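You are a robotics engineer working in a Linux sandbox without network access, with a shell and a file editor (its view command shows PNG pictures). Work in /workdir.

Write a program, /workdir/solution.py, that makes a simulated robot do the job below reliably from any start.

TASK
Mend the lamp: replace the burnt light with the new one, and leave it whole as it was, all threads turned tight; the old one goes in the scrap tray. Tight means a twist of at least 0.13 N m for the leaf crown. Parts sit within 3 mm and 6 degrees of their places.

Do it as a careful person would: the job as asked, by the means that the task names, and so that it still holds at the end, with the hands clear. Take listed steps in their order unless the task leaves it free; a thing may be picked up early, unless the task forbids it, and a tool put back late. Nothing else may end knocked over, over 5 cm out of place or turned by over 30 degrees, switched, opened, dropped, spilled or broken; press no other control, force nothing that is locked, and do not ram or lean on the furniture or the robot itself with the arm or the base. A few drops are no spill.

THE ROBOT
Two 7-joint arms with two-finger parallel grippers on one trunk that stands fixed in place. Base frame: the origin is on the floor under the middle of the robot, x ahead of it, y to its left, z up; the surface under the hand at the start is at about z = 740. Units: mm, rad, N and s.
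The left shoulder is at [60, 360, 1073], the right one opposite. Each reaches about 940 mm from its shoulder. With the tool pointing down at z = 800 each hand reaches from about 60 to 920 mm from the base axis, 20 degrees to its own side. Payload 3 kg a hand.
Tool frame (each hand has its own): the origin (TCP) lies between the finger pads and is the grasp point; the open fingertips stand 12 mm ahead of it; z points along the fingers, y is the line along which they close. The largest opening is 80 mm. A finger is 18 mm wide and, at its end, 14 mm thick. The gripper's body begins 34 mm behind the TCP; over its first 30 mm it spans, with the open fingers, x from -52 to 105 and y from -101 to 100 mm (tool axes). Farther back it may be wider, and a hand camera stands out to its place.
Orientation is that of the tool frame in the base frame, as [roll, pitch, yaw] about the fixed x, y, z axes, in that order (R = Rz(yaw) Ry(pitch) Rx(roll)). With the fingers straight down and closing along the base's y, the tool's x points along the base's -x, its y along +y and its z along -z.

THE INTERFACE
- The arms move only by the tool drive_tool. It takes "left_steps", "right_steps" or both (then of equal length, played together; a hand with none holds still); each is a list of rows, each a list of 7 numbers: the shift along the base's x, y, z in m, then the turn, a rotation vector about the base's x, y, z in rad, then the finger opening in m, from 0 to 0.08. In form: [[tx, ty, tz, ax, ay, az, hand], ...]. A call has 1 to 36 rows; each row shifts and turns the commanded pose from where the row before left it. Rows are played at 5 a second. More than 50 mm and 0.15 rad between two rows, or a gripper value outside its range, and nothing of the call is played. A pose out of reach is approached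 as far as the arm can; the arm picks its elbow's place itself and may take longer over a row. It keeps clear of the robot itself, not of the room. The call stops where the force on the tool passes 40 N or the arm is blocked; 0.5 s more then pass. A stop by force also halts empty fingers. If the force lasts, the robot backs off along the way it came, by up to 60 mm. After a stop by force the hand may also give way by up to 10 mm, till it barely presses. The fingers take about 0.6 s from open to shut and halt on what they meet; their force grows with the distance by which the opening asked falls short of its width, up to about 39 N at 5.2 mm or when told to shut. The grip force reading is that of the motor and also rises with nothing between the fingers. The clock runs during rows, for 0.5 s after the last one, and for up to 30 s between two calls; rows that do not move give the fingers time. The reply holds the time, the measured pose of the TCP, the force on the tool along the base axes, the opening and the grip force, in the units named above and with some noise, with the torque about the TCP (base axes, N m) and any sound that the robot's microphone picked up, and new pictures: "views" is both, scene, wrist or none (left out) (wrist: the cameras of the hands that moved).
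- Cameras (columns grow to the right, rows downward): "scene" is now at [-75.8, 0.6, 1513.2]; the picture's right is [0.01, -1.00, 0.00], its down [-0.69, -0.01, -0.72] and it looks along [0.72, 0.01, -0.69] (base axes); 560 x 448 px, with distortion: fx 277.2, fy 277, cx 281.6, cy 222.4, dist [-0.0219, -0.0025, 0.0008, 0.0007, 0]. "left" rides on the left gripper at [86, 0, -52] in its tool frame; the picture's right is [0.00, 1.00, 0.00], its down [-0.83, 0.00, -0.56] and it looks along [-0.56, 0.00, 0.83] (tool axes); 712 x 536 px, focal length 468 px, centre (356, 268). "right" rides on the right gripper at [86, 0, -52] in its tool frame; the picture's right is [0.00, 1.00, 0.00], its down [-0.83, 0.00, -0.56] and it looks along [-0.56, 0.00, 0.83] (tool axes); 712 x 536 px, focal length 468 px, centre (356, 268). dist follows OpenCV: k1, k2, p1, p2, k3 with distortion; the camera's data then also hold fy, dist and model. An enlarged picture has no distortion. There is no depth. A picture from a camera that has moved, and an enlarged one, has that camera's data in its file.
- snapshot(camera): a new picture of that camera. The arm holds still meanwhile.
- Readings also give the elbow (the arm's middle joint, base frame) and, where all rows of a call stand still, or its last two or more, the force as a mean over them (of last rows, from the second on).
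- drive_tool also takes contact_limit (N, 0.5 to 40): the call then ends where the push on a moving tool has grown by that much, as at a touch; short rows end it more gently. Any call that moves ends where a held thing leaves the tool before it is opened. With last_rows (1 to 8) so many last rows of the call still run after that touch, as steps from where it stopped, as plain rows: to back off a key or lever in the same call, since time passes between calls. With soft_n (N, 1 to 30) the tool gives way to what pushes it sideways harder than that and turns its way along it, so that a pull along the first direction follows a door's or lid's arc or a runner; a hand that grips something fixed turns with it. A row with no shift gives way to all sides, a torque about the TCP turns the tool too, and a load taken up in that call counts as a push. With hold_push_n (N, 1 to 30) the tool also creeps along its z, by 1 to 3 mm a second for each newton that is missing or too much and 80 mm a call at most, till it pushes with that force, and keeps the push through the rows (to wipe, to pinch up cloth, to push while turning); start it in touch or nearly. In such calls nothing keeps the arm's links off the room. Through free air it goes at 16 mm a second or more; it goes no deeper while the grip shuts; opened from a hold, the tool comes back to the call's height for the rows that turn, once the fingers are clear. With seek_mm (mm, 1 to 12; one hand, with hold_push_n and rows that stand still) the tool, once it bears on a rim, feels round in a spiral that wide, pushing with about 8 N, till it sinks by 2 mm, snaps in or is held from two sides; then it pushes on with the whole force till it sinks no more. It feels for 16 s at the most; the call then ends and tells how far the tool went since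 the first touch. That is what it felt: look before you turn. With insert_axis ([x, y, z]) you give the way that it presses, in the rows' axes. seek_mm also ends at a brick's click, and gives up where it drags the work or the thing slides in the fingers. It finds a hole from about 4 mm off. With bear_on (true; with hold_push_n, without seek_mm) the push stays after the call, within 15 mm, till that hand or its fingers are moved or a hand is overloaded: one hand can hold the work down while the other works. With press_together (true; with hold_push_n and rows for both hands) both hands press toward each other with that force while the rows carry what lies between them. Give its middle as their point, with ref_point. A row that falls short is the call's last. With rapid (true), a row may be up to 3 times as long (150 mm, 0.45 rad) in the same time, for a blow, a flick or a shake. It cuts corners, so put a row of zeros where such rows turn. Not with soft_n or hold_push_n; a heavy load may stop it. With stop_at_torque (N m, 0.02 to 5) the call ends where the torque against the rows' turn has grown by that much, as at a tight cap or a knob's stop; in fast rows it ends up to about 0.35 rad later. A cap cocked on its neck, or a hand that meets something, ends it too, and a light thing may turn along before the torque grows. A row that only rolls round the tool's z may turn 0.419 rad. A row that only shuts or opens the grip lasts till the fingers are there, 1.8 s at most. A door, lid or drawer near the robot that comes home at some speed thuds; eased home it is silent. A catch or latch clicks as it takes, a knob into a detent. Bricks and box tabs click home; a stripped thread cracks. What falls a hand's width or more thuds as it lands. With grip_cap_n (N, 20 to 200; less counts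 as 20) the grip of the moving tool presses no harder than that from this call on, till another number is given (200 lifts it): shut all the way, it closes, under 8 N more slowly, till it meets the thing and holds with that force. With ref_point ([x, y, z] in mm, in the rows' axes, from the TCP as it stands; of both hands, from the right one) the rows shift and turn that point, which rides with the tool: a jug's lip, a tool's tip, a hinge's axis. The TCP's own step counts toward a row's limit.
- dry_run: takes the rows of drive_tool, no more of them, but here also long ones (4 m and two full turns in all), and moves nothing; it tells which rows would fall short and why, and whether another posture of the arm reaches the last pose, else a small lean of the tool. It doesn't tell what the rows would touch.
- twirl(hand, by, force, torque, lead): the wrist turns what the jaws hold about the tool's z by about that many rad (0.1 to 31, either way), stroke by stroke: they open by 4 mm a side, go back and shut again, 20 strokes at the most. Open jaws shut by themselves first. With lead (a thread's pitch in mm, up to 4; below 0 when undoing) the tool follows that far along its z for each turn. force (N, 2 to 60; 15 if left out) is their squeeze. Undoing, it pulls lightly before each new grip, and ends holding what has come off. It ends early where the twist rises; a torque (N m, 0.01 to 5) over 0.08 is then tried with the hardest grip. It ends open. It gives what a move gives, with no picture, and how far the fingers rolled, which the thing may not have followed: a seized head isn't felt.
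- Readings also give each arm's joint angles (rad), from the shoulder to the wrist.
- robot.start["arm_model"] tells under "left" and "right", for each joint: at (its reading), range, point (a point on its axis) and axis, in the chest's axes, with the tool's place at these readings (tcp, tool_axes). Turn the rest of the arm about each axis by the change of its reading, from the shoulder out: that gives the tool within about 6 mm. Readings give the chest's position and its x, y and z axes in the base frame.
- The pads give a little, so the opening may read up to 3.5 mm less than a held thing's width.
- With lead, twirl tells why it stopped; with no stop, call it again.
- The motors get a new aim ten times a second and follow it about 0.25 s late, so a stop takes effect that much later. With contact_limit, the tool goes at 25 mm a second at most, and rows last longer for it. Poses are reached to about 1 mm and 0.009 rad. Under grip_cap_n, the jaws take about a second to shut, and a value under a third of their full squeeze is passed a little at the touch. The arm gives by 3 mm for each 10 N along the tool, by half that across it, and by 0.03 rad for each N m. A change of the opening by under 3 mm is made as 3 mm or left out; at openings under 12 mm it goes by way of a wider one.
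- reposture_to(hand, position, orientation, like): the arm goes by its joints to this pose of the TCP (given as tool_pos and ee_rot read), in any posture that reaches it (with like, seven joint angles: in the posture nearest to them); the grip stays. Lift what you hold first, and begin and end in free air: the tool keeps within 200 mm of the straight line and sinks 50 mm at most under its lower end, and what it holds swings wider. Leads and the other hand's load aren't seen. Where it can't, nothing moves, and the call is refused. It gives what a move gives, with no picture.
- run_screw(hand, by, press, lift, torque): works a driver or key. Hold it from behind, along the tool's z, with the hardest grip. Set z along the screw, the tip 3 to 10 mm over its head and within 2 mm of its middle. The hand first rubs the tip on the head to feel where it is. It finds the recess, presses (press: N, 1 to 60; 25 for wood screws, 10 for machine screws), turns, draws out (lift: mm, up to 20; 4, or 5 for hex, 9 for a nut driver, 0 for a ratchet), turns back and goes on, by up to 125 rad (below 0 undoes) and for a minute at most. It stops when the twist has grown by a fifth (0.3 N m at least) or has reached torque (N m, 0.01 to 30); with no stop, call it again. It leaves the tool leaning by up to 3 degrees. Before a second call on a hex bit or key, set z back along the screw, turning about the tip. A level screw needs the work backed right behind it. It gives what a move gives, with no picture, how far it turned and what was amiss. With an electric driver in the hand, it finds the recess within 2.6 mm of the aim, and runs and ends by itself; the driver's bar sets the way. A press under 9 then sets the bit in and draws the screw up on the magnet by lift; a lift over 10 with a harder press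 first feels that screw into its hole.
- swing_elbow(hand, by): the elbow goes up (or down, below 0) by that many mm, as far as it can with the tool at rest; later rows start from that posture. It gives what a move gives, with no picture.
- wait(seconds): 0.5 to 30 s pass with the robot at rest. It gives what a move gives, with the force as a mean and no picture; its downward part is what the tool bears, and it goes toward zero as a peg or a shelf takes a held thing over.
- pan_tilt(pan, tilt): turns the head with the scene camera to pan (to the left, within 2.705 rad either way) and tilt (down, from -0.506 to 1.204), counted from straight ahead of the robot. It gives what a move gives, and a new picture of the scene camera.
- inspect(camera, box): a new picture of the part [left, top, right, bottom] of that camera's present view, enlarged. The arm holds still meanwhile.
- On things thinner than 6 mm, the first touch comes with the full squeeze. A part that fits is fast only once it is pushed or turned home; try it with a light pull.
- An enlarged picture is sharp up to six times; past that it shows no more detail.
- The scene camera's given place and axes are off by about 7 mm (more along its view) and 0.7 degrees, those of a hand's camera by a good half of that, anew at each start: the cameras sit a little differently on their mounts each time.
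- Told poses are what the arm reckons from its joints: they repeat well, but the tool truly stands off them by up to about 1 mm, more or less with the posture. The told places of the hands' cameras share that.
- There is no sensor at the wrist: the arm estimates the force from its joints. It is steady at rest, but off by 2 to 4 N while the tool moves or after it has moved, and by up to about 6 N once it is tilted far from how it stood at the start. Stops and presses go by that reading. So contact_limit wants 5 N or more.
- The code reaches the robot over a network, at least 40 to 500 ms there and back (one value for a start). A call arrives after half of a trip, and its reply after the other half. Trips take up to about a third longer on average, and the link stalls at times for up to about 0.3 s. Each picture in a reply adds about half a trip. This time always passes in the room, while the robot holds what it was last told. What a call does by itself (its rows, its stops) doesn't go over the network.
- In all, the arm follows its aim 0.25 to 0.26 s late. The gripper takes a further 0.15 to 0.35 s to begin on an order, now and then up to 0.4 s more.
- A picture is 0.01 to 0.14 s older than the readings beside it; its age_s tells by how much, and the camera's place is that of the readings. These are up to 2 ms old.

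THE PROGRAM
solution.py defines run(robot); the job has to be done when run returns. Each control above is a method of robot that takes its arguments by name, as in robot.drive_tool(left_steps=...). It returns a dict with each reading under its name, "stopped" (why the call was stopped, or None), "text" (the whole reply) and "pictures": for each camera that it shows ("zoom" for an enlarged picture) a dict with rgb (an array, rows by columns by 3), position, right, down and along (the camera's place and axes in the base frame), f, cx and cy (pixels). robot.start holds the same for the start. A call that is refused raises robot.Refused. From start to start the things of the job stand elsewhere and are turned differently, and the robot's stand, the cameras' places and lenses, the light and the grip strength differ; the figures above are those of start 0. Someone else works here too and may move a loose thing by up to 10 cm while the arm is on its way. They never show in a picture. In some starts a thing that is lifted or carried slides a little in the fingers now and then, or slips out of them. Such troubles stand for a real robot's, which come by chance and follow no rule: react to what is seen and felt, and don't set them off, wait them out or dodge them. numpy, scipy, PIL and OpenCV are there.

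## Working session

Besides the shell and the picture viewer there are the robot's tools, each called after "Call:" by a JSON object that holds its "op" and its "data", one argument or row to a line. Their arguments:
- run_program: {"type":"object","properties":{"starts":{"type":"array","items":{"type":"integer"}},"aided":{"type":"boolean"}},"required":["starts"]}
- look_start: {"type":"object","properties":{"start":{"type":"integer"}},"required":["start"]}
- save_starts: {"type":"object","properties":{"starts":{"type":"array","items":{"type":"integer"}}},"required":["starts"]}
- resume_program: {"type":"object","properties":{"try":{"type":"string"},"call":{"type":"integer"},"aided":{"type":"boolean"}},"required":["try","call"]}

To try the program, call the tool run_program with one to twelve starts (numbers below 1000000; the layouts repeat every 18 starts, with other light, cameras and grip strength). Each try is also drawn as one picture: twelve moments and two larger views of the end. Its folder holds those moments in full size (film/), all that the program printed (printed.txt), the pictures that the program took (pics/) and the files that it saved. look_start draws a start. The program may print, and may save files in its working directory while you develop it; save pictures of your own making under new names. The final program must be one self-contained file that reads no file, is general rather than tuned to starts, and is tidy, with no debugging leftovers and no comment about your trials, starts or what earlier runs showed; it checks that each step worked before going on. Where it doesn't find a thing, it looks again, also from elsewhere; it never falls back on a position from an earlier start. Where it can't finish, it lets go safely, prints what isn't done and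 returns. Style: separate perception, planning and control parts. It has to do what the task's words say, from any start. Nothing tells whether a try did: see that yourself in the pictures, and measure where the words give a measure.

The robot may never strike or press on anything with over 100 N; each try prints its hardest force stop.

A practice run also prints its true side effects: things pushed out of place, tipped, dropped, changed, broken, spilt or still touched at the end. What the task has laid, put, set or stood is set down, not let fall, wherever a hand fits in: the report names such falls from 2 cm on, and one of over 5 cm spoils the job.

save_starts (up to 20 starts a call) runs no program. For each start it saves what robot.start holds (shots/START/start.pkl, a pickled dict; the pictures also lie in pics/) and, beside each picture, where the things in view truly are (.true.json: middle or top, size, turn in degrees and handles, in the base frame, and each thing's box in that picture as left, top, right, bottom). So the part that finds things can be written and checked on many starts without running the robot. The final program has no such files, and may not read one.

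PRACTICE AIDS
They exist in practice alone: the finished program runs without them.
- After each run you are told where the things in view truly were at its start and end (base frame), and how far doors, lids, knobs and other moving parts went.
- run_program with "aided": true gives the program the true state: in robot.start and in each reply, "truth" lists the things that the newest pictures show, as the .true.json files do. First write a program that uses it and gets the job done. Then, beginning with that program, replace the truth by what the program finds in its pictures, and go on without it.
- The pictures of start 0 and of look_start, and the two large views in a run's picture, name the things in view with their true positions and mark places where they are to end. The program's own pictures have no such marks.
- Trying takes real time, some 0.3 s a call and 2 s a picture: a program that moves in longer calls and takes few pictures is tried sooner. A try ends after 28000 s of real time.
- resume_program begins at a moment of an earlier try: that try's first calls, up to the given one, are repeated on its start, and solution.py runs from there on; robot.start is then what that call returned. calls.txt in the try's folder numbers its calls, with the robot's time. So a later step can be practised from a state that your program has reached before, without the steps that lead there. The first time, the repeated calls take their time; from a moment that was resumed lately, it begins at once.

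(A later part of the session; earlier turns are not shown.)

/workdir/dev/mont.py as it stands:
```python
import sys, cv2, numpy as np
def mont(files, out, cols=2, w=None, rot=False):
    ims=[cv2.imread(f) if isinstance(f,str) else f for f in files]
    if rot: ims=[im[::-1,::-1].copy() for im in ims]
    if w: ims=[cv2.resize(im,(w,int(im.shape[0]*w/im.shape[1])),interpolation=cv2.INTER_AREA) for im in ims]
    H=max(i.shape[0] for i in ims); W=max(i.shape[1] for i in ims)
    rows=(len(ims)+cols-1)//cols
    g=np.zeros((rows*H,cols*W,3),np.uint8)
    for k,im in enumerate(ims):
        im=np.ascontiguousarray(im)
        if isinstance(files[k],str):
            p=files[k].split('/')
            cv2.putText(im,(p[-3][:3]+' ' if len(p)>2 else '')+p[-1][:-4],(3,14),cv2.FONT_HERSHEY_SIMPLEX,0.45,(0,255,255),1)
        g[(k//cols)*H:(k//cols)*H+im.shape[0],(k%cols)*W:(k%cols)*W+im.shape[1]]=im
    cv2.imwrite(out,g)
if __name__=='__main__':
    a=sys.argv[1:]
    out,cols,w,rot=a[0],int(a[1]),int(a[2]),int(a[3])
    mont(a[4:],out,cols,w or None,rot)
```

View /workdir/runs/053_start337/film.png

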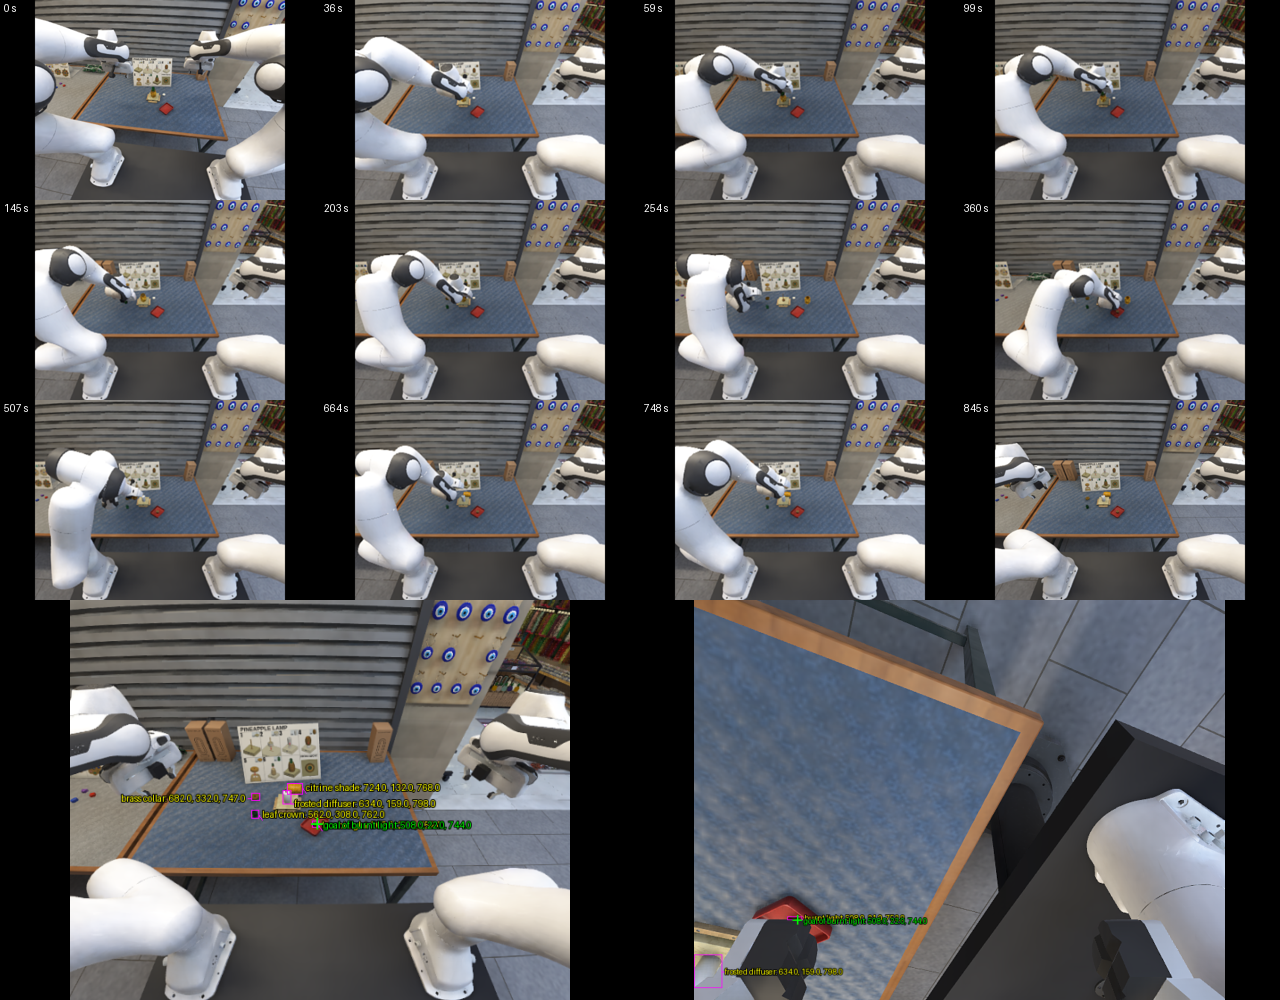

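```bash
cd /workdir; cp solution.py backup/solution_053.py; cp -r src backup/src_053; wc -l src/*; tail -70 runs/053_start337/calls.txt | cut -c1-200; ls runs/053_start337/pics | tail -30; cat dev/ends.py
```

```text
    84 src/p0_head.py
   138 src/p1_things.py
   209 src/p2_view.py
   109 src/p3_fit.py
   217 src/p4_find.py
   512 src/p5_plan.py
   215 src/p6_arm.py
   548 src/p7_job.py
  2032 total
324 610.9 s drive_tool
325 611.2 s snapshot
326 627.1 s drive_tool
327 629.6 s drive_tool
328 629.9 s dry_run
329 631.5 s drive_tool
330 631.8 s snapshot
331 645.3 s dry_run
332 647.1 s drive_tool
333 647.4 s snapshot
334 648.0 s dry_run
335 650.4 s drive_tool
336 650.7 s snapshot
337 664.2 s drive_tool
338 664.6 s dry_run
339 668.1 s drive_tool
340 668.5 s dry_run
341 672.2 s drive_tool
342 672.5 s snapshot
343 681.9 s dry_run
344 683.7 s drive_tool
345 684.0 s snapshot
346 684.6 s dry_run
347 687.0 s drive_tool
348 687.3 s snapshot
349 704.5 s drive_tool
350 704.8 s dry_run
351 706.5 s drive_tool
352 706.8 s snapshot
353 714.6 s dry_run
354 716.4 s drive_tool
355 716.7 s snapshot
356 717.2 s dry_run
357 719.6 s drive_tool
358 720.0 s snapshot
359 733.7 s drive_tool
360 734.0 s dry_run
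361 735.8 s drive_tool
362 736.1 s snapshot
363 748.4 s dry_run
364 750.2 s drive_tool
365 750.5 s snapshot
366 751.1 s dry_run
367 753.5 s drive_tool
368 753.8 s snapshot
369 767.3 s drive_tool
370 767.6 s dry_run
371 771.1 s drive_tool
372 771.4 s dry_run
373 775.2 s drive_tool
374 775.5 s snapshot
375 788.0 s dry_run
376 789.9 s drive_tool
377 790.2 s snapshot
378 790.7 s dry_run
379 793.1 s drive_tool
380 793.5 s snapshot
381 807.4 s drive_tool
382 807.8 s dry_run
383 809.4 s drive_tool
384 809.7 s snapshot
385 819.3 s dry_run
386 821.2 s drive_tool
387 821.5 s snapshot
388 822.0 s dry_run
389 824.4 s drive_tool
390 824.7 s snapshot
391 841.5 s drive_tool
392 841.9 s dry_run
393 845.3 s drive_tool
390_left.json
390_left.png
393_left.json
393_left.png
396_left.json
396_left.png
401_left.json
401_left.png
404_left.json
404_left.png
407_left.json
407_left.png
411_left.json
411_left.png
415_left.json
415_left.png
418_left.json
418_left.png
424_left.json
424_left.png
428_left.json
428_left.png
431_left.json
431_left.png
435_left.json
435_left.png
438_left.json
438_left.png
441_left.json
441_left.png
import sys, glob, json, os, cv2, numpy as np
sys.path.insert(0,'dev')
from mont import mont
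lamps={298:(785,160),299:(785,10),300:(735,60),301:(635,160),302:(785,60),303:(785,160),304:(785,160),305:(685,110),306:(735,210),307:(635,10),308:(685,110),309:(785,10)}
ims=[]
for s,(x,y) in lamps.items():
    fs=sorted(glob.glob(f'runs/043_start{s}/pics/*.png'),key=lambda f:int(os.path.basename(f).split('_')[0]))
    f=fs[-2]; j=json.load(open(f[:-4]+'.json')); im=cv2.imread(f)
    if s==298: print(j)
    c=cv2.resize(im[60:420,250:610],(310,310),interpolation=cv2.INTER_AREA)
    cv2.putText(c,str(s),(4,16),cv2.FONT_HERSHEY_SIMPLEX,0.55,(0,255,255),1); ims.append(c)
mont(ims,'pics/m.png',4)
```

```bash
cd /workdir; python dev/mont.py pics/m337.png 3 600 0 runs/053_start337/pics/{435,438,441}_left.png; cat src/p5_plan.py
```

```text
# ======================================================================================
# Planning
#
# A posture is (x, y, z, azimuth, lean). The fingers close along a level line and point down, leaning
# toward the azimuth; the hand's camera is on that side too.
# ======================================================================================

@dataclass(frozen=True)
class Hold:
    """How a part is best held, and what of it has to be centred on its way down the rod."""
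    tips: float         # height of the fingertips over its underside
    lean: float
    hole: float = 0.0   # height of its closest fit over its underside


HOLDS = {CROWN: Hold(5.0, 0.0), COLLAR: Hold(5.8, 0.2, 7.0), SHADE: Hold(46.0, 0.3, 30.0), DIFFUSER: Hold(44.5, 0.6, 58.0),
         BURNT_LIGHT: Hold(2.2, 0.7, 7.0), NEW_LIGHT: Hold(2.8, 0.6, 7.0)}
CLEAR_Z = 915.0         # with the TCP this high, the fingers are above the whole lamp
FREE_Z = 1020.0         # with the TCP this high, the hand may stray from its path
LOOKING_DOWN = 0.62     # the lean at which the camera looks straight down
STROKE = 4.6            # how far the wrist turns the crown with one grip
SLIDE = 15.0            # the extra room under a carried part, which may slide down in the fingers
UPPER_ARM, FOREARM = 326.6, 392.8
CAMERA_PLACE = np.array([86.0, 0.0, -52.0])


def resting_height(part):
    return part.seat + THREAD_LENGTH * (part is CROWN)


def posture_at(place, azimuth, lean):
    return np.array([*place, azimuth, lean], float)


def moved(posture, shift):
    return posture + [*shift, 0, 0]


def at_height(posture, z):
    return moved(posture, (z - posture[2]) * UP)


def tool_pose(posture):
    return Pose(posture[:3], turn_by(posture[3] * UP) @ turn_by([0, -posture[4], 0]) * [1, -1, -1])


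def tip_depth(lean):
    """How far the fingertips reach under the TCP."""
    return 12 * np.cos(lean) + 9 * abs(np.sin(lean))


@lru_cache
def hand_boxes(gap):
    """The hand, with a little to spare around its body, as rounded boxes: middles, half sizes, roundings."""
    boxes = [(0, 0, -67, 22, 103, 35, 8), (-41, 0, -63, 13, 18, 20, 3), (93, 0, -64, 20, 18, 19, 12),
             (52, 0, -84, 30, 10, 14, 8), (0, 0, -180, 50, 50, 80, 30)]
    for side in (-1, 1):
        boxes += [(0, side * (gap / 2 + 7), 3, 9, 7, 9, 1), (0, side * (gap / 2 + 17), -20, 10, 9, 14, 6)]
    boxes = np.array(boxes, float)
    return boxes[:, :3], boxes[:, 3:6] - boxes[:, 6:], boxes[:, 6]


def hand_depth(lean):
    """How far the hand reaches under the TCP, or else the wrist, however the forearm is rolled."""
    middles, halves, roundings = hand_boxes(0)
    down = np.array([-np.sin(lean), 0, np.cos(lean)])
    return max(*(middles @ down + halves @ abs(down) + roundings), abs(down) @ (141, 0, -207) + 50)


def hand_distance(points, gap):
    """How far points (in the tool's frame) are from the hand."""
    middles, halves, roundings = hand_boxes(gap)
    beyond = abs(points[:, None] - middles) - halves
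    return (np.linalg.norm(np.maximum(beyond, 0), axis=2) + np.minimum(beyond.max(2), 0) - roundings).min(1)


@lru_cache
def hand_skin(gap):
    """Points all over the hand, in the tool's frame."""
    points = []
    for middle, half, rounding in zip(*hand_boxes(gap)):
        lattice = np.array(list(itertools.product(*(np.linspace(-1, 1, int(size / 5) + 2) for size in half))))
        outward = np.trunc(lattice)
        points.append((middle + half * lattice + rounding * unit(outward))[outward.any(1)])
    return np.concatenate(points)


class Reach:
    """What postures an arm can take."""

    def __init__(self, side):
        self.sign = 1 if side == "left" else -1
        self.shoulder = np.array([60.0, 360.0 * self.sign, 1073.0])
        self.home = posture_at((400, 500 * self.sign, 1090), 1.2 * self.sign, 0)

    def radial(self, place):
        return np.arctan2(*(place[:2] - self.shoulder[:2])[::-1])

    def distance(self, places):
        return np.linalg.norm(places[..., :2] - self.shoulder[:2], axis=-1)

    def neutral(self, place, turned, lean):
        """A posture high up, toward a place, where the upper arm stands upright and every joint can swing round."""
        azimuth = self.radial(place) + self.sign * turned
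        middle = standing(self.shoulder + 530 * heading(self.radial(place)), FREE_Z).place
        return posture_at(middle + 100 * np.sin(lean) * heading(azimuth), azimuth, lean)

    def turned(self, posture):
        """How far the hand is turned outward from straight ahead."""
        return self.sign * (posture[3] - self.radial(posture))

    def wrist(self, tool):
        """Where the forearm ends, and how far the hand is rolled against it."""
        arm = (tool.at(-207) - self.shoulder) @ tool.turn
        return tool.outward(-88 * unit(arm * [1, 1, 0]) - 207 * UP), self.sign * np.arctan2(arm[1], arm[0])

    def unwound(self, posture):
        """The same pose, with the azimuth that lies within the wrist's range."""
        middle = self.radial(posture) + 2.35 * self.sign
        return posture_at(posture[:3], middle + wrapped(posture[3] - middle), posture[4])

    def allows(self, posture, spare=0.0):
        """Whether the arm is long enough, and its wrist bends and rolls far enough."""
        tool = tool_pose(posture)
        wrist, roll = self.wrist(tool)
        turned, span = self.turned(posture), np.linalg.norm(wrist - self.shoulder)
        if not 300 < span < UPPER_ARM + FOREARM - spare:
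            return False
        forearm = np.arccos(min((FOREARM ** 2 + span ** 2 - UPPER_ARM ** 2) / (2 * FOREARM * span), 1)) + 0.21
        bend = np.arccos(unit(wrist - self.shoulder) @ tool.axis) - forearm
        return bend > -0.53 + spare / 150 and abs(turned + wrapped(roll - turned) - 2.35) < 2.78 - spare / 60

    def clearance(self, posture, gap, cloud, floor=TABLE_Z):
        """The room that the hand and the wrist leave to a cloud of points and to the floor under them."""
        tool = tool_pose(posture)
        wrist, near = self.wrist(tool)[0], tool.inward(cloud)
        near = near[((near - [30, 0, -110]) ** 2).sum(1) < 210 ** 2]
        hinge = unit(np.cross(wrist - tool.place, tool.axis))
        from_hinge = cloud - wrist - np.clip((cloud - wrist) @ hinge, -95, 95)[:, None] * hinge
        return min(hand_distance(near, gap).min(initial=50), tool.place[2] - hand_depth(posture[4]) - floor,
                   np.linalg.norm(from_hinge, axis=1).min() - 64)


class World:
    """Where everything was last seen."""

    def __init__(self):
        self.foot = self.tray = None
        self.parts = {}         # the poses of the parts that are at rest
        self.missing = {}       # about where those are that have to be looked for
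        self.grid = level_grid((250, -700), (1200, 900), 8, TABLE_Z)
        self.room = np.zeros(self.grid.shape[:2])       # distance to the mat's edge or to a strange thing
        self.strangers = np.array([[2000.0, 0, TABLE_Z]])

    @property
    def rod(self):
        return standing(self.foot.place, FOOT_TOP)

    def on_rod(self, pose):
        return np.hypot(*(pose.place - self.foot.place)[:2]) < 14 and pose.tilt < 0.6

    def seated(self, part):
        """Whether a part is as far down the rod as it goes without being turned."""
        pose = self.parts.get(part)
        return pose is not None and self.on_rod(pose) and pose.place[2] < resting_height(part) + (6 if part.seat == FOOT_TOP else 3)

    def above(self, part):
        """The parts that stand higher on the rod than this one, from the top down."""
        tops = {other: pose.at(other.height)[2] for other, pose in self.parts.items() if self.on_rod(pose)}
        return sorted((other for other in tops if tops[other] > tops.get(part, np.inf)), key=tops.get, reverse=True)

    def beside(self, part):
        """The parts of the stack that are off the rod and close to this one, the nearest first."""
        gaps = {other: np.hypot(*(pose.place - self.parts[part].place)[:2])
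                for other, pose in self.parts.items() if other in STACK and not self.on_rod(pose)}
        return sorted((other for other in gaps if other is not part and gaps[other] < 140), key=gaps.get)

    def in_tray(self, part):
        if part not in self.parts:
            return False
        middle = self.tray.inward(self.parts[part].at(part.height / 2))
        return TRAY.covers(middle, -8) and middle[2] < TRAY.height

    def put(self, part, pose):
        self.parts[part] = pose
        self.missing.pop(part, None)

    def settle(self, part, pose):
        """Note a part that was let go in that pose: off the rod, it bears on the ground under it."""
        pose = at_rest(part, pose)
        fall = pose.outward(part.skin)[:, 2].min() - self.floor(pose.at(part.height / 2), 1)[0, 0, 2]
        self.put(part, pose.shifted(-fall * UP) if abs(fall) < 10 and not self.on_rod(pose) else pose)

    def lose(self, part, near=None):
        self.missing[part] = self.parts.pop(part).at(part.height / 2) if near is None else near

    def shun(self, place):
        """Take a place on the mat for no longer bare."""
        self.room = np.minimum(self.room, np.linalg.norm((self.grid - place)[..., :2], axis=-1) + 1)

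    def move_tray(self, tray):
        """Note where the tray is now; what lies in it has gone along."""
        for part in filter(self.in_tray, list(self.parts)):
            self.parts[part] = self.parts[part].shifted(tray.place - self.tray.place)
        self.tray = tray

    def cleats(self):
        return [(CLEAT, self.foot @ place) for place in CLEAT_PLACES]

    def map_table(self, bare):
        """Take all that is neither bare mat nor a known thing for something tall."""
        for block, pose, margin in ((FOOT, self.foot, 45), (TRAY, self.tray, 30)):
            bare = bare | block.covers(pose.inward(self.grid), margin)
        bare = cv2.morphologyEx(bare.astype(np.uint8), cv2.MORPH_OPEN, np.ones((3, 3)))
        regions = cv2.connectedComponents(bare, connectivity=4)[1]
        mat = (regions == regions[FOOT.covers(self.foot.inward(self.grid))][0]).astype(np.uint8)
        mat = cv2.morphologyEx(mat, cv2.MORPH_CLOSE, np.ones((7, 7)))
        table = cv2.erode(cv2.fillConvexPoly(np.zeros_like(mat), cv2.convexHull(cv2.findNonZero(mat)), 1), np.ones((9, 9)))
        behind = (self.grid[..., 0] > self.foot.place[0]) & (abs(self.grid[..., 1] - self.foot.place[1]) < 250)
        border = (cv2.dilate(mat, np.ones((3, 3))) > mat) & ((table > 0) | behind)
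        self.room = 8 * cv2.distanceTransform(mat, cv2.DIST_L2, 5)
        self.strangers = (self.grid[border][::2] + np.arange(0, 280, 25)[:, None, None] * UP).reshape(-1, 3)

    def cloud(self):
        """Points on everything that a hand has to keep clear of."""
        points = [self.strangers] + [pose.outward(part.skin * [scale, scale, 1])
                                     for part, pose in self.parts.items() for scale in (0.5, 1)]
        if self.foot is not None:
            top = level_grid((-50, -50), (51, 51), 10, FOOT_TOP - TABLE_Z).reshape(-1, 3)
            points += [self.foot.outward(top), self.rod.outward(ROD.skin)]
            points += [pose.outward(cleat.edges()[0][::2]) for cleat, pose in self.cleats()]
        if self.tray is not None:
            points += [self.tray.outward(TRAY.edges()[0] * scale) for scale in ([1, 1, 1], [0.9, 0.88, 1], [0.88, 0.86, 0.5])]
        return np.concatenate(points)

    def room_at(self, places):
        cells = np.clip(np.round((places - self.grid[0, 0])[..., :2] / 8), 0, np.array(self.room.shape) - 1).astype(int)
        return self.room[cells[..., 0], cells[..., 1]]

    def floor(self, middle, reach):
        """A 4 mm grid of the places around a point where a part could rest; the others have no height."""
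        floor = level_grid(middle[:2] - reach, middle[:2] + reach, 4, TABLE_Z)
        grounds = [FOOT.covers(self.foot.inward(floor), 6), TRAY.covers(self.tray.inward(floor)), self.room_at(floor) > 0]
        floor[..., 2] = np.select(grounds, [FOOT_TOP, TRAY_FLOOR, TABLE_Z], np.nan)
        return floor


def path_through(postures, step=35.0):
    """Postures along straight stretches, no farther apart than a row may go."""
    path = []
    for start, end in itertools.pairwise(postures):
        rows = int(np.ceil(max(np.linalg.norm((end - start)[:3]) / step, np.hypot(*(end - start)[3:]) / 0.13) - 0.02))
        path += list(np.linspace(start, end, rows + 1)[1:])
    return path or [postures[-1]]


def nearest_on_path(poses, place):
    """The pose on a straight path that is nearest to a place."""
    start, stretch = poses[0].place, poses[-1].place - poses[0].place
    share = np.clip((place - start) @ stretch / max(stretch @ stretch, 1e-9), 0, 1)
    return Pose(start + share * stretch, poses[round(share * (len(poses) - 1))].turn)


def routes(reach, start, goal, gap, cloud, load):
    """Free paths between two postures, the roomiest and shortest first. Load is (part, pose in hand) or None."""
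    def room(posture):
        free = reach.clearance(posture, gap, cloud)
        if load is not None:
            part, pose = load[0], tool_pose(posture) @ load[1]
            points = pose.inward(cloud + SLIDE * UP)
            beside, beyond = np.hypot(*points.T[:2]) - part.radius, abs(points[:, 2] - part.height / 2) - part.height / 2
            free = min(free, np.maximum(beside, beyond).min(), pose.outward(part.skin)[:, 2].min() - TABLE_Z)
        return free

    def roomy(posture, widening):
        """The path may be as narrow as its ends only over or near them."""
        return room(posture) > min(20, *(free - 3 + widening * np.hypot(*(posture - end)[:2]) for end, free in ends))

    def approaches(end, z):
        """The ways from an end to a level: none, straight, or to where the upright hand can spin freely."""
        place = tool_pose(end).at(-100) * [1, 1, 0] + z * UP
        place += (np.clip(reach.distance(place), 460, 660) - reach.distance(place)) * heading(reach.radial(place))
        upright = posture_at(place, end[3] + reach.radial(place) - reach.radial(end), 0)
        return [[], [at_height(end, z)], [upright], [at_height(end, min(z, end[2] + 40)), upright], [at_height(end, z), upright]]

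    ends = [(start, room(start)), (goal, room(goal))]
    ways = [[start, *out, *back[::-1], goal] for z in (max(start[2], goal[2]), 850, 900, 950, 1010)
            for out, back in itertools.product(approaches(start, z), approaches(goal, z))]
    ways = {np.round(path_through(way)).tobytes(): way for way in ways}
    for widening, key in itertools.product((0.2, 0.02), sorted(ways, key=len)):
        if key in ways:
            path = path_through(ways[key])
            reached = itertools.dropwhile(lambda allowed: not allowed, (reach.allows(posture, -4) for posture in path))
            if all(reached) and all(roomy(posture, widening) for posture in path_through(ways[key], 15)):
                del ways[key]
                yield path


def opening_for(part):
    return min(80, round(2 * part.radius) + 18)


def between_pads(in_hand):
    """A part's pose in the tool's frame, once the pads have centred and squared it."""
    return Pose(in_hand.place * [1, 0, 1], turn_by(swing(in_hand.axis, unit(in_hand.axis * [1, 0, 1]))) @ in_hand.turn)


def at_rest(part, pose):
    """The pose that a part rocks into when it is let go, bearing on its lowest point."""
    skin = pose.outward(part.skin)
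    axis = np.sign(pose.axis[2]) * UP if np.sin(pose.tilt) < 0.5 else unit(pose.axis * [1, 1, 0])
    return pose.turned(swing(pose.axis, axis), skin[skin[:, 2].argmin()])


def upright_lean(in_hand):
    """The lean at which a held part is upright."""
    return np.arctan2(in_hand.axis[0], -in_hand.axis[2])


def rests(part, in_hand):
    """The ways to set a held part on the table, the most upright and gentle first: (penalty, lean)."""
    for fall, quarters, short in itertools.product((0, 8), (0, 1, -1, 2), (0, 0.1, 0.2, 0.3)):
        lean = wrapped(upright_lean(in_hand) + quarters * np.pi / 2)
        lean -= short * np.sign(lean)
        if -0.85 < lean < 1.05 and short < (0.25 if quarters else 0.35):
            pose = tool_pose(posture_at((0, 0, 0), 0, lean)) @ in_hand
            if -pose.outward(part.skin)[:, 2].min() > hand_depth(lean) + 1 - fall:
                yield 6 * abs(quarters) + 8 * short + 2 * fall, lean


def grips(reach, part, pose, cloud, misses):
    """Free postures to take a part by, with their costs, the best first.

    A fallen part is taken so as to right it; grips askew to it, and grips like those that missed, come late.
    """
    hold, radial, options = HOLDS[part], reach.radial(pose.place), []
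    level = np.sin(pose.tilt) < 0.15
    lying_way = np.arctan2(pose.axis[1], pose.axis[0])
    leans = np.arange(0, 0.9, 0.1) if pose.tilt < 0.15 else np.arange(-0.8, 1.05, 0.1)
    for way, lean, higher, aside in itertools.product([radial] if level else [lying_way, lying_way + np.pi],
                                                      leans, (0, 2, 4), (0, 3, -3, 6)):
        turn = tool_pose(posture_at((0, 0, 0), way, lean)).turn
        end = pose if pose.axis @ turn[:, 2] < 0 else upside_down(part, pose)
        slant = np.arctan2(end.axis @ turn[:, 0], -end.axis @ turn[:, 2])
        tips = hold.tips if end is pose else {COLLAR: 2.2, CROWN: 30}.get(part, hold.tips)
        back = np.copysign(aside + 4.5 * abs(np.sin(slant)), slant) * unit(np.cross(turn[:, 1], end.axis))
        place = end.at(tips + higher + tip_depth(slant)) + back
        penalty, _ = next(rests(part, Pose(place, turn).inverse() @ pose), (30, 0))
        cost = penalty + 0.4 * higher + 0.3 * abs(aside) + 2 * abs(slant - hold.lean) / (1 + 3 * (pose.tilt > 0.15))
        for spin in np.arange(-12, 12) * np.pi / 12 if level else (0, 0.3, -0.3, 0.6, -0.6):
            posture = reach.unwound(posture_at(Pose(place).turned(spin * UP, pose.place).place, way + spin, lean))
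            if abs(slant) < 1.2:
                missed = sum(np.linalg.norm((posture - miss) * [1, 1, 1, 50, 0]) < 25 for miss in misses)
                options.append((cost + 0.3 * abs(posture[3] - radial) + 10 * missed + 120 * abs(spin) * (not level), posture))
    beside = cloud[np.hypot(*pose.inward(cloud).T[:2]) > part.radius + 0.5]
    for cost, posture in sorted(options, key=lambda option: option[0]):
        if (reach.allows(posture) and reach.allows(moved(posture, 50 * UP), -4)
                and reach.clearance(posture, round(2 * part.radius), beside) > 1
                and all(reach.clearance(moved(posture, rise * UP), opening_for(part), cloud) > 1 for rise in (0, 15, 35))):
            yield cost, posture


def hovering(grip, world):
    """The posture over a grip from which the hand comes down on it."""
    return at_height(grip, max(grip[2] + 50, (ROD_TOP + 25) * FOOT.covers(world.foot.inward(grip[:3]))))


def on_crown(reach, rod, crown, wound):
    """The posture around the crown with the tool's axis on the rod's, wound that far counterclockwise into a stroke."""
    place = standing(rod.place, crown.place[2] + HOLDS[CROWN].tips + tip_depth(0)).place
    return posture_at(place, reach.radial(place) + min(reach.sign, 0) * STROKE + wound, 0)


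def screwed(posture, rod, angle, pitch=THREAD_PITCH):
    """The posture that follows the crown along its thread by an angle; counterclockwise undoes it."""
    place = Pose(posture[:3]).turned(angle * UP, rod.place).at(pitch * angle / (2 * np.pi))
    return posture_at(place, posture[3] + angle, posture[4])


def screw_path(posture, rod, angle, pitch=THREAD_PITCH):
    rows = int(abs(angle) / (0.13 if abs(posture[4]) > 1e-6 else 0.38)) + 1
    return [screwed(posture, rod, angle * (row + 1) / rows, pitch) for row in range(rows)]


def carrying(in_hand, azimuth, lean, point, place):
    """The posture that brings a point of a held part (in its own frame) to a place."""
    return posture_at(place - (tool_pose(posture_at((0, 0, 0), azimuth, lean)) @ in_hand).outward(point), azimuth, lean)


def threading(part, in_hand, azimuth, rod, z):
    """The posture that holds a part upright on the rod's axis, with its underside at that height."""
    hole, lean = HOLDS[part].hole, 0.0 if part is CROWN else upright_lean(in_hand)
    return carrying(in_hand, azimuth, lean, hole * UP, standing(rod.place, z + hole).place)


def threading_azimuths(reach, part, in_hand, world):
    """The azimuths at which a part, held as it is, can be brought all the way down the rod."""
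    cloud = world.cloud()
    azimuths = reach.radial(world.rod.place) + reach.sign * np.array([0, 0.3, 0.6, 1.0, 1.5])
    for azimuth in [on_crown(reach, world.rod, world.rod, STROKE)[3]] if part is CROWN else azimuths:
        low, high = (threading(part, in_hand, azimuth, world.rod, z) for z in (resting_height(part), ROD_TOP + 12))
        if part is CROWN and (abs(upright_lean(in_hand)) > 0.06 or np.hypot(*(low[:2] - world.rod.place[:2])) > 4):
            return
        if (-0.3 < low[4] < 1 and reach.allows(high, -4) and reach.allows(low, -4) and low[2] - tip_depth(low[4]) > FOOT_TOP + 1
                and reach.clearance(low, opening_for(part), cloud) > 0):
            yield azimuth


def nudges(hint):
    """The shifts at which to feel for the rod's tip: ring by ring, beginning on the side that is hinted at."""
    shifts = [radius * heading(way) for radius, ways in ((0, 2), (1.3, 6), (2.6, 9), (3.9, 13))
              for way in np.linspace(0, 2 * np.pi, ways, endpoint=False)]
    return sorted(shifts, key=lambda shift: np.linalg.norm(shift - 0.3 * hint))


def placements(reach, part, in_hand, spots, cloud):
    """Free postures that set a held part down on one of the spots, as upright and as straight ahead as can be.

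    It is never laid with its top away from the arm, as no grip would right it from there.
    """
    for (_, lean), spin, spot in itertools.product(rests(part, in_hand), (0, 0.3, -0.3, 0.7, 1.4, np.pi, 2.2, 4.6), spots):
        azimuth = reach.radial(spot) + reach.sign * (spin + np.pi * (lean < -0.2))
        posture = carrying(in_hand, azimuth, lean, part.height / 2 * UP, spot)
        pose = tool_pose(posture) @ in_hand
        lowest = min(pose.outward(part.skin)[:, 2].min(), posture[2] - hand_depth(lean) - 1.1)
        posture = reach.unwound(moved(posture, (spot[2] - lowest) * UP))
        if (pose.axis @ heading(reach.radial(spot)) < 0.4 and reach.allows(posture, 8) and reach.allows(moved(posture, 50 * UP))
                and reach.clearance(posture, opening_for(part), cloud) > 1):
            yield posture


def parking_spots(world, part, reaches, near, reserved):
    """Roomy spots on the bare mat, in easy reach of those arms and, if can be, out of the way of later work."""
    spots, room = (values[::3, ::3][world.room[::3, ::3] > 60] for values in (world.grid, world.room))
    rooms = [room - 50, np.linalg.norm(spots - world.foot.place, axis=1) - 100,
             np.linalg.norm(spots - world.tray.place, axis=1) - 70]
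    rooms += [np.linalg.norm((spots - pose.at(other.height / 2))[:, :2], axis=1) - 45 for other, pose in world.parts.items()]
    room = np.min(rooms + [190 - abs(reach.distance(spots) - 600) for reach in reaches], 0)
    costs = np.linalg.norm((spots - near)[:, :2], axis=1) - 12 * np.minimum(room, 65)
    sites = [world.rod, world.tray, *(pose for other, pose in world.parts.items() if other not in STACK)]
    reserved = reserved + [(reaches[-1], posture_at(site.place + 16 * UP, reaches[-1].radial(site.place), 0.65)) for site in sites]
    costs += [300 * sum(reach.clearance(posture, 46, spot + part.skin[::3], floor=0) < 15 for reach, posture in reserved)
              if free > 30 else 2000 for spot, free in zip(spots, room)]
    return spots[costs.argsort()[:12]]


def tray_spots(tray):
    shifts = disc(20, 10)
    return [tray.outward(shift) + (TRAY_FLOOR - TABLE_Z) * UP for shift in sorted(shifts, key=np.linalg.norm) if abs(shift[1]) < 15]


def backed_off(posture):
    return moved(posture, 60 * UP - 70 * heading(posture[3]))


def press_postures(holder, pull, world):
    """Postures that put one fingertip on the foot, across from a hand that holds the burnt light; the easiest first."""
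    cloud, options = world.cloud(), []
    for apart, aside, side in itertools.product(np.arange(2.3, 3.5, 0.15), (0, -0.15, 0.15), (-1, 1)):
        way, outward = pull[3] - apart * holder.sign, heading(pull[3] + aside)
        place = world.rod.at(tip_depth(0.8)) + 33 * outward + side * 47 * heading(way + np.pi / 2)
        cost = wrapped(way - holder.radial(place)) ** 2 + 5 * abs(outward @ world.foot.turn).max()
        options.append((cost, holder.unwound(posture_at(place, way, 0.8))))
    for cost, press in sorted(options, key=lambda option: option[0]):
        if (holder.allows(press, 12) and holder.allows(backed_off(press), 6)
                and holder.clearance(moved(press, 5 * UP), 80, cloud) > 3
                and hand_distance(tool_pose(pull).inward(tool_pose(press).outward(hand_skin(80))), 28).min() > 10):
            yield cost, press


def pull_postures(puller, holder, world):
    """Pairs of postures, the easiest first: one hand around the burnt light, and the other holding the foot down."""
    rod, cloud, options = world.rod, world.cloud(), []
    for turn, lean in itertools.product(np.arange(-2.2, 0.1, 0.1), (0.72, 0.8)):
        way = puller.radial(rod.place) + turn * puller.sign
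        pull = puller.unwound(posture_at(rod.at(HOLDS[BURNT_LIGHT].tips + tip_depth(lean)) - 3 * heading(way), way, lean))
        if (puller.allows(pull, 12) and puller.allows(hovering(pull, world), 12)
                and puller.clearance(pull, opening_for(BURNT_LIGHT), cloud) > 1):
            presses = itertools.islice(press_postures(holder, pull, world), 1)
            options += [(cost + turn ** 2 + 3 * lean, pull, press) for cost, press in presses]
    return [option[1:] for option in sorted(options, key=lambda option: option[0])]


def lookouts(reach, place, height, slant, cloud):
    """Free postures from which the camera, at that height over a place or higher, has it well in view.

    The slant tells how far back and aside the camera would best be, as shares of the height. Near the shoulder,
    where the wrist doesn't bend that far, the camera looks from beyond the place.
    """
    azimuth, backs = reach.radial(place), sorted((0.2, 0.35, 0.5), key=lambda back: abs(back - slant[0]))
    rises, other_home = (0, 40, 80), reach.home[:2] * [1, -1]
    for higher, back in [*itertools.product(rises, backs), *itertools.product(rises, (0, -0.2, -0.4, -0.6))]:
        camera = place + (height + higher) * (UP - back * heading(azimuth) + slant[1] * heading(azimuth + np.pi / 2))
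        posture = carrying(Pose(np.zeros(3)), reach.radial(camera), LOOKING_DOWN + back - 0.2, CAMERA_PLACE, camera)
        if reach.allows(posture, 4) and np.hypot(*posture[:2] - other_home) > 250 and reach.clearance(posture, 80, cloud) > 18:
            yield posture


def search_places(world, near):
    """Places to look at in turn: the likeliest one, then the whole mat from there outward."""
    places = world.grid[::20, ::30][world.room[::20, ::30] > 0]
    return [standing(near, TABLE_Z).place, *places[np.linalg.norm((places - near)[:, :2], axis=1).argsort()]]


def calibration_postures(reach, place):
    """Postures, well above everything, that show the mat around a place from many sides."""
    azimuth = reach.radial(place)
    middle, outward = standing(place - 110 * heading(azimuth), 1000).place, heading(azimuth + reach.sign * np.pi / 2)
    return ([posture_at(middle, azimuth + reach.sign * turn, 0) for turn in (np.pi, np.pi / 2, 0)]
            + [posture_at(middle + aside * outward - 20 * UP, azimuth + 0.1 * reach.sign, LOOKING_DOWN) for aside in (110, -110)])
```

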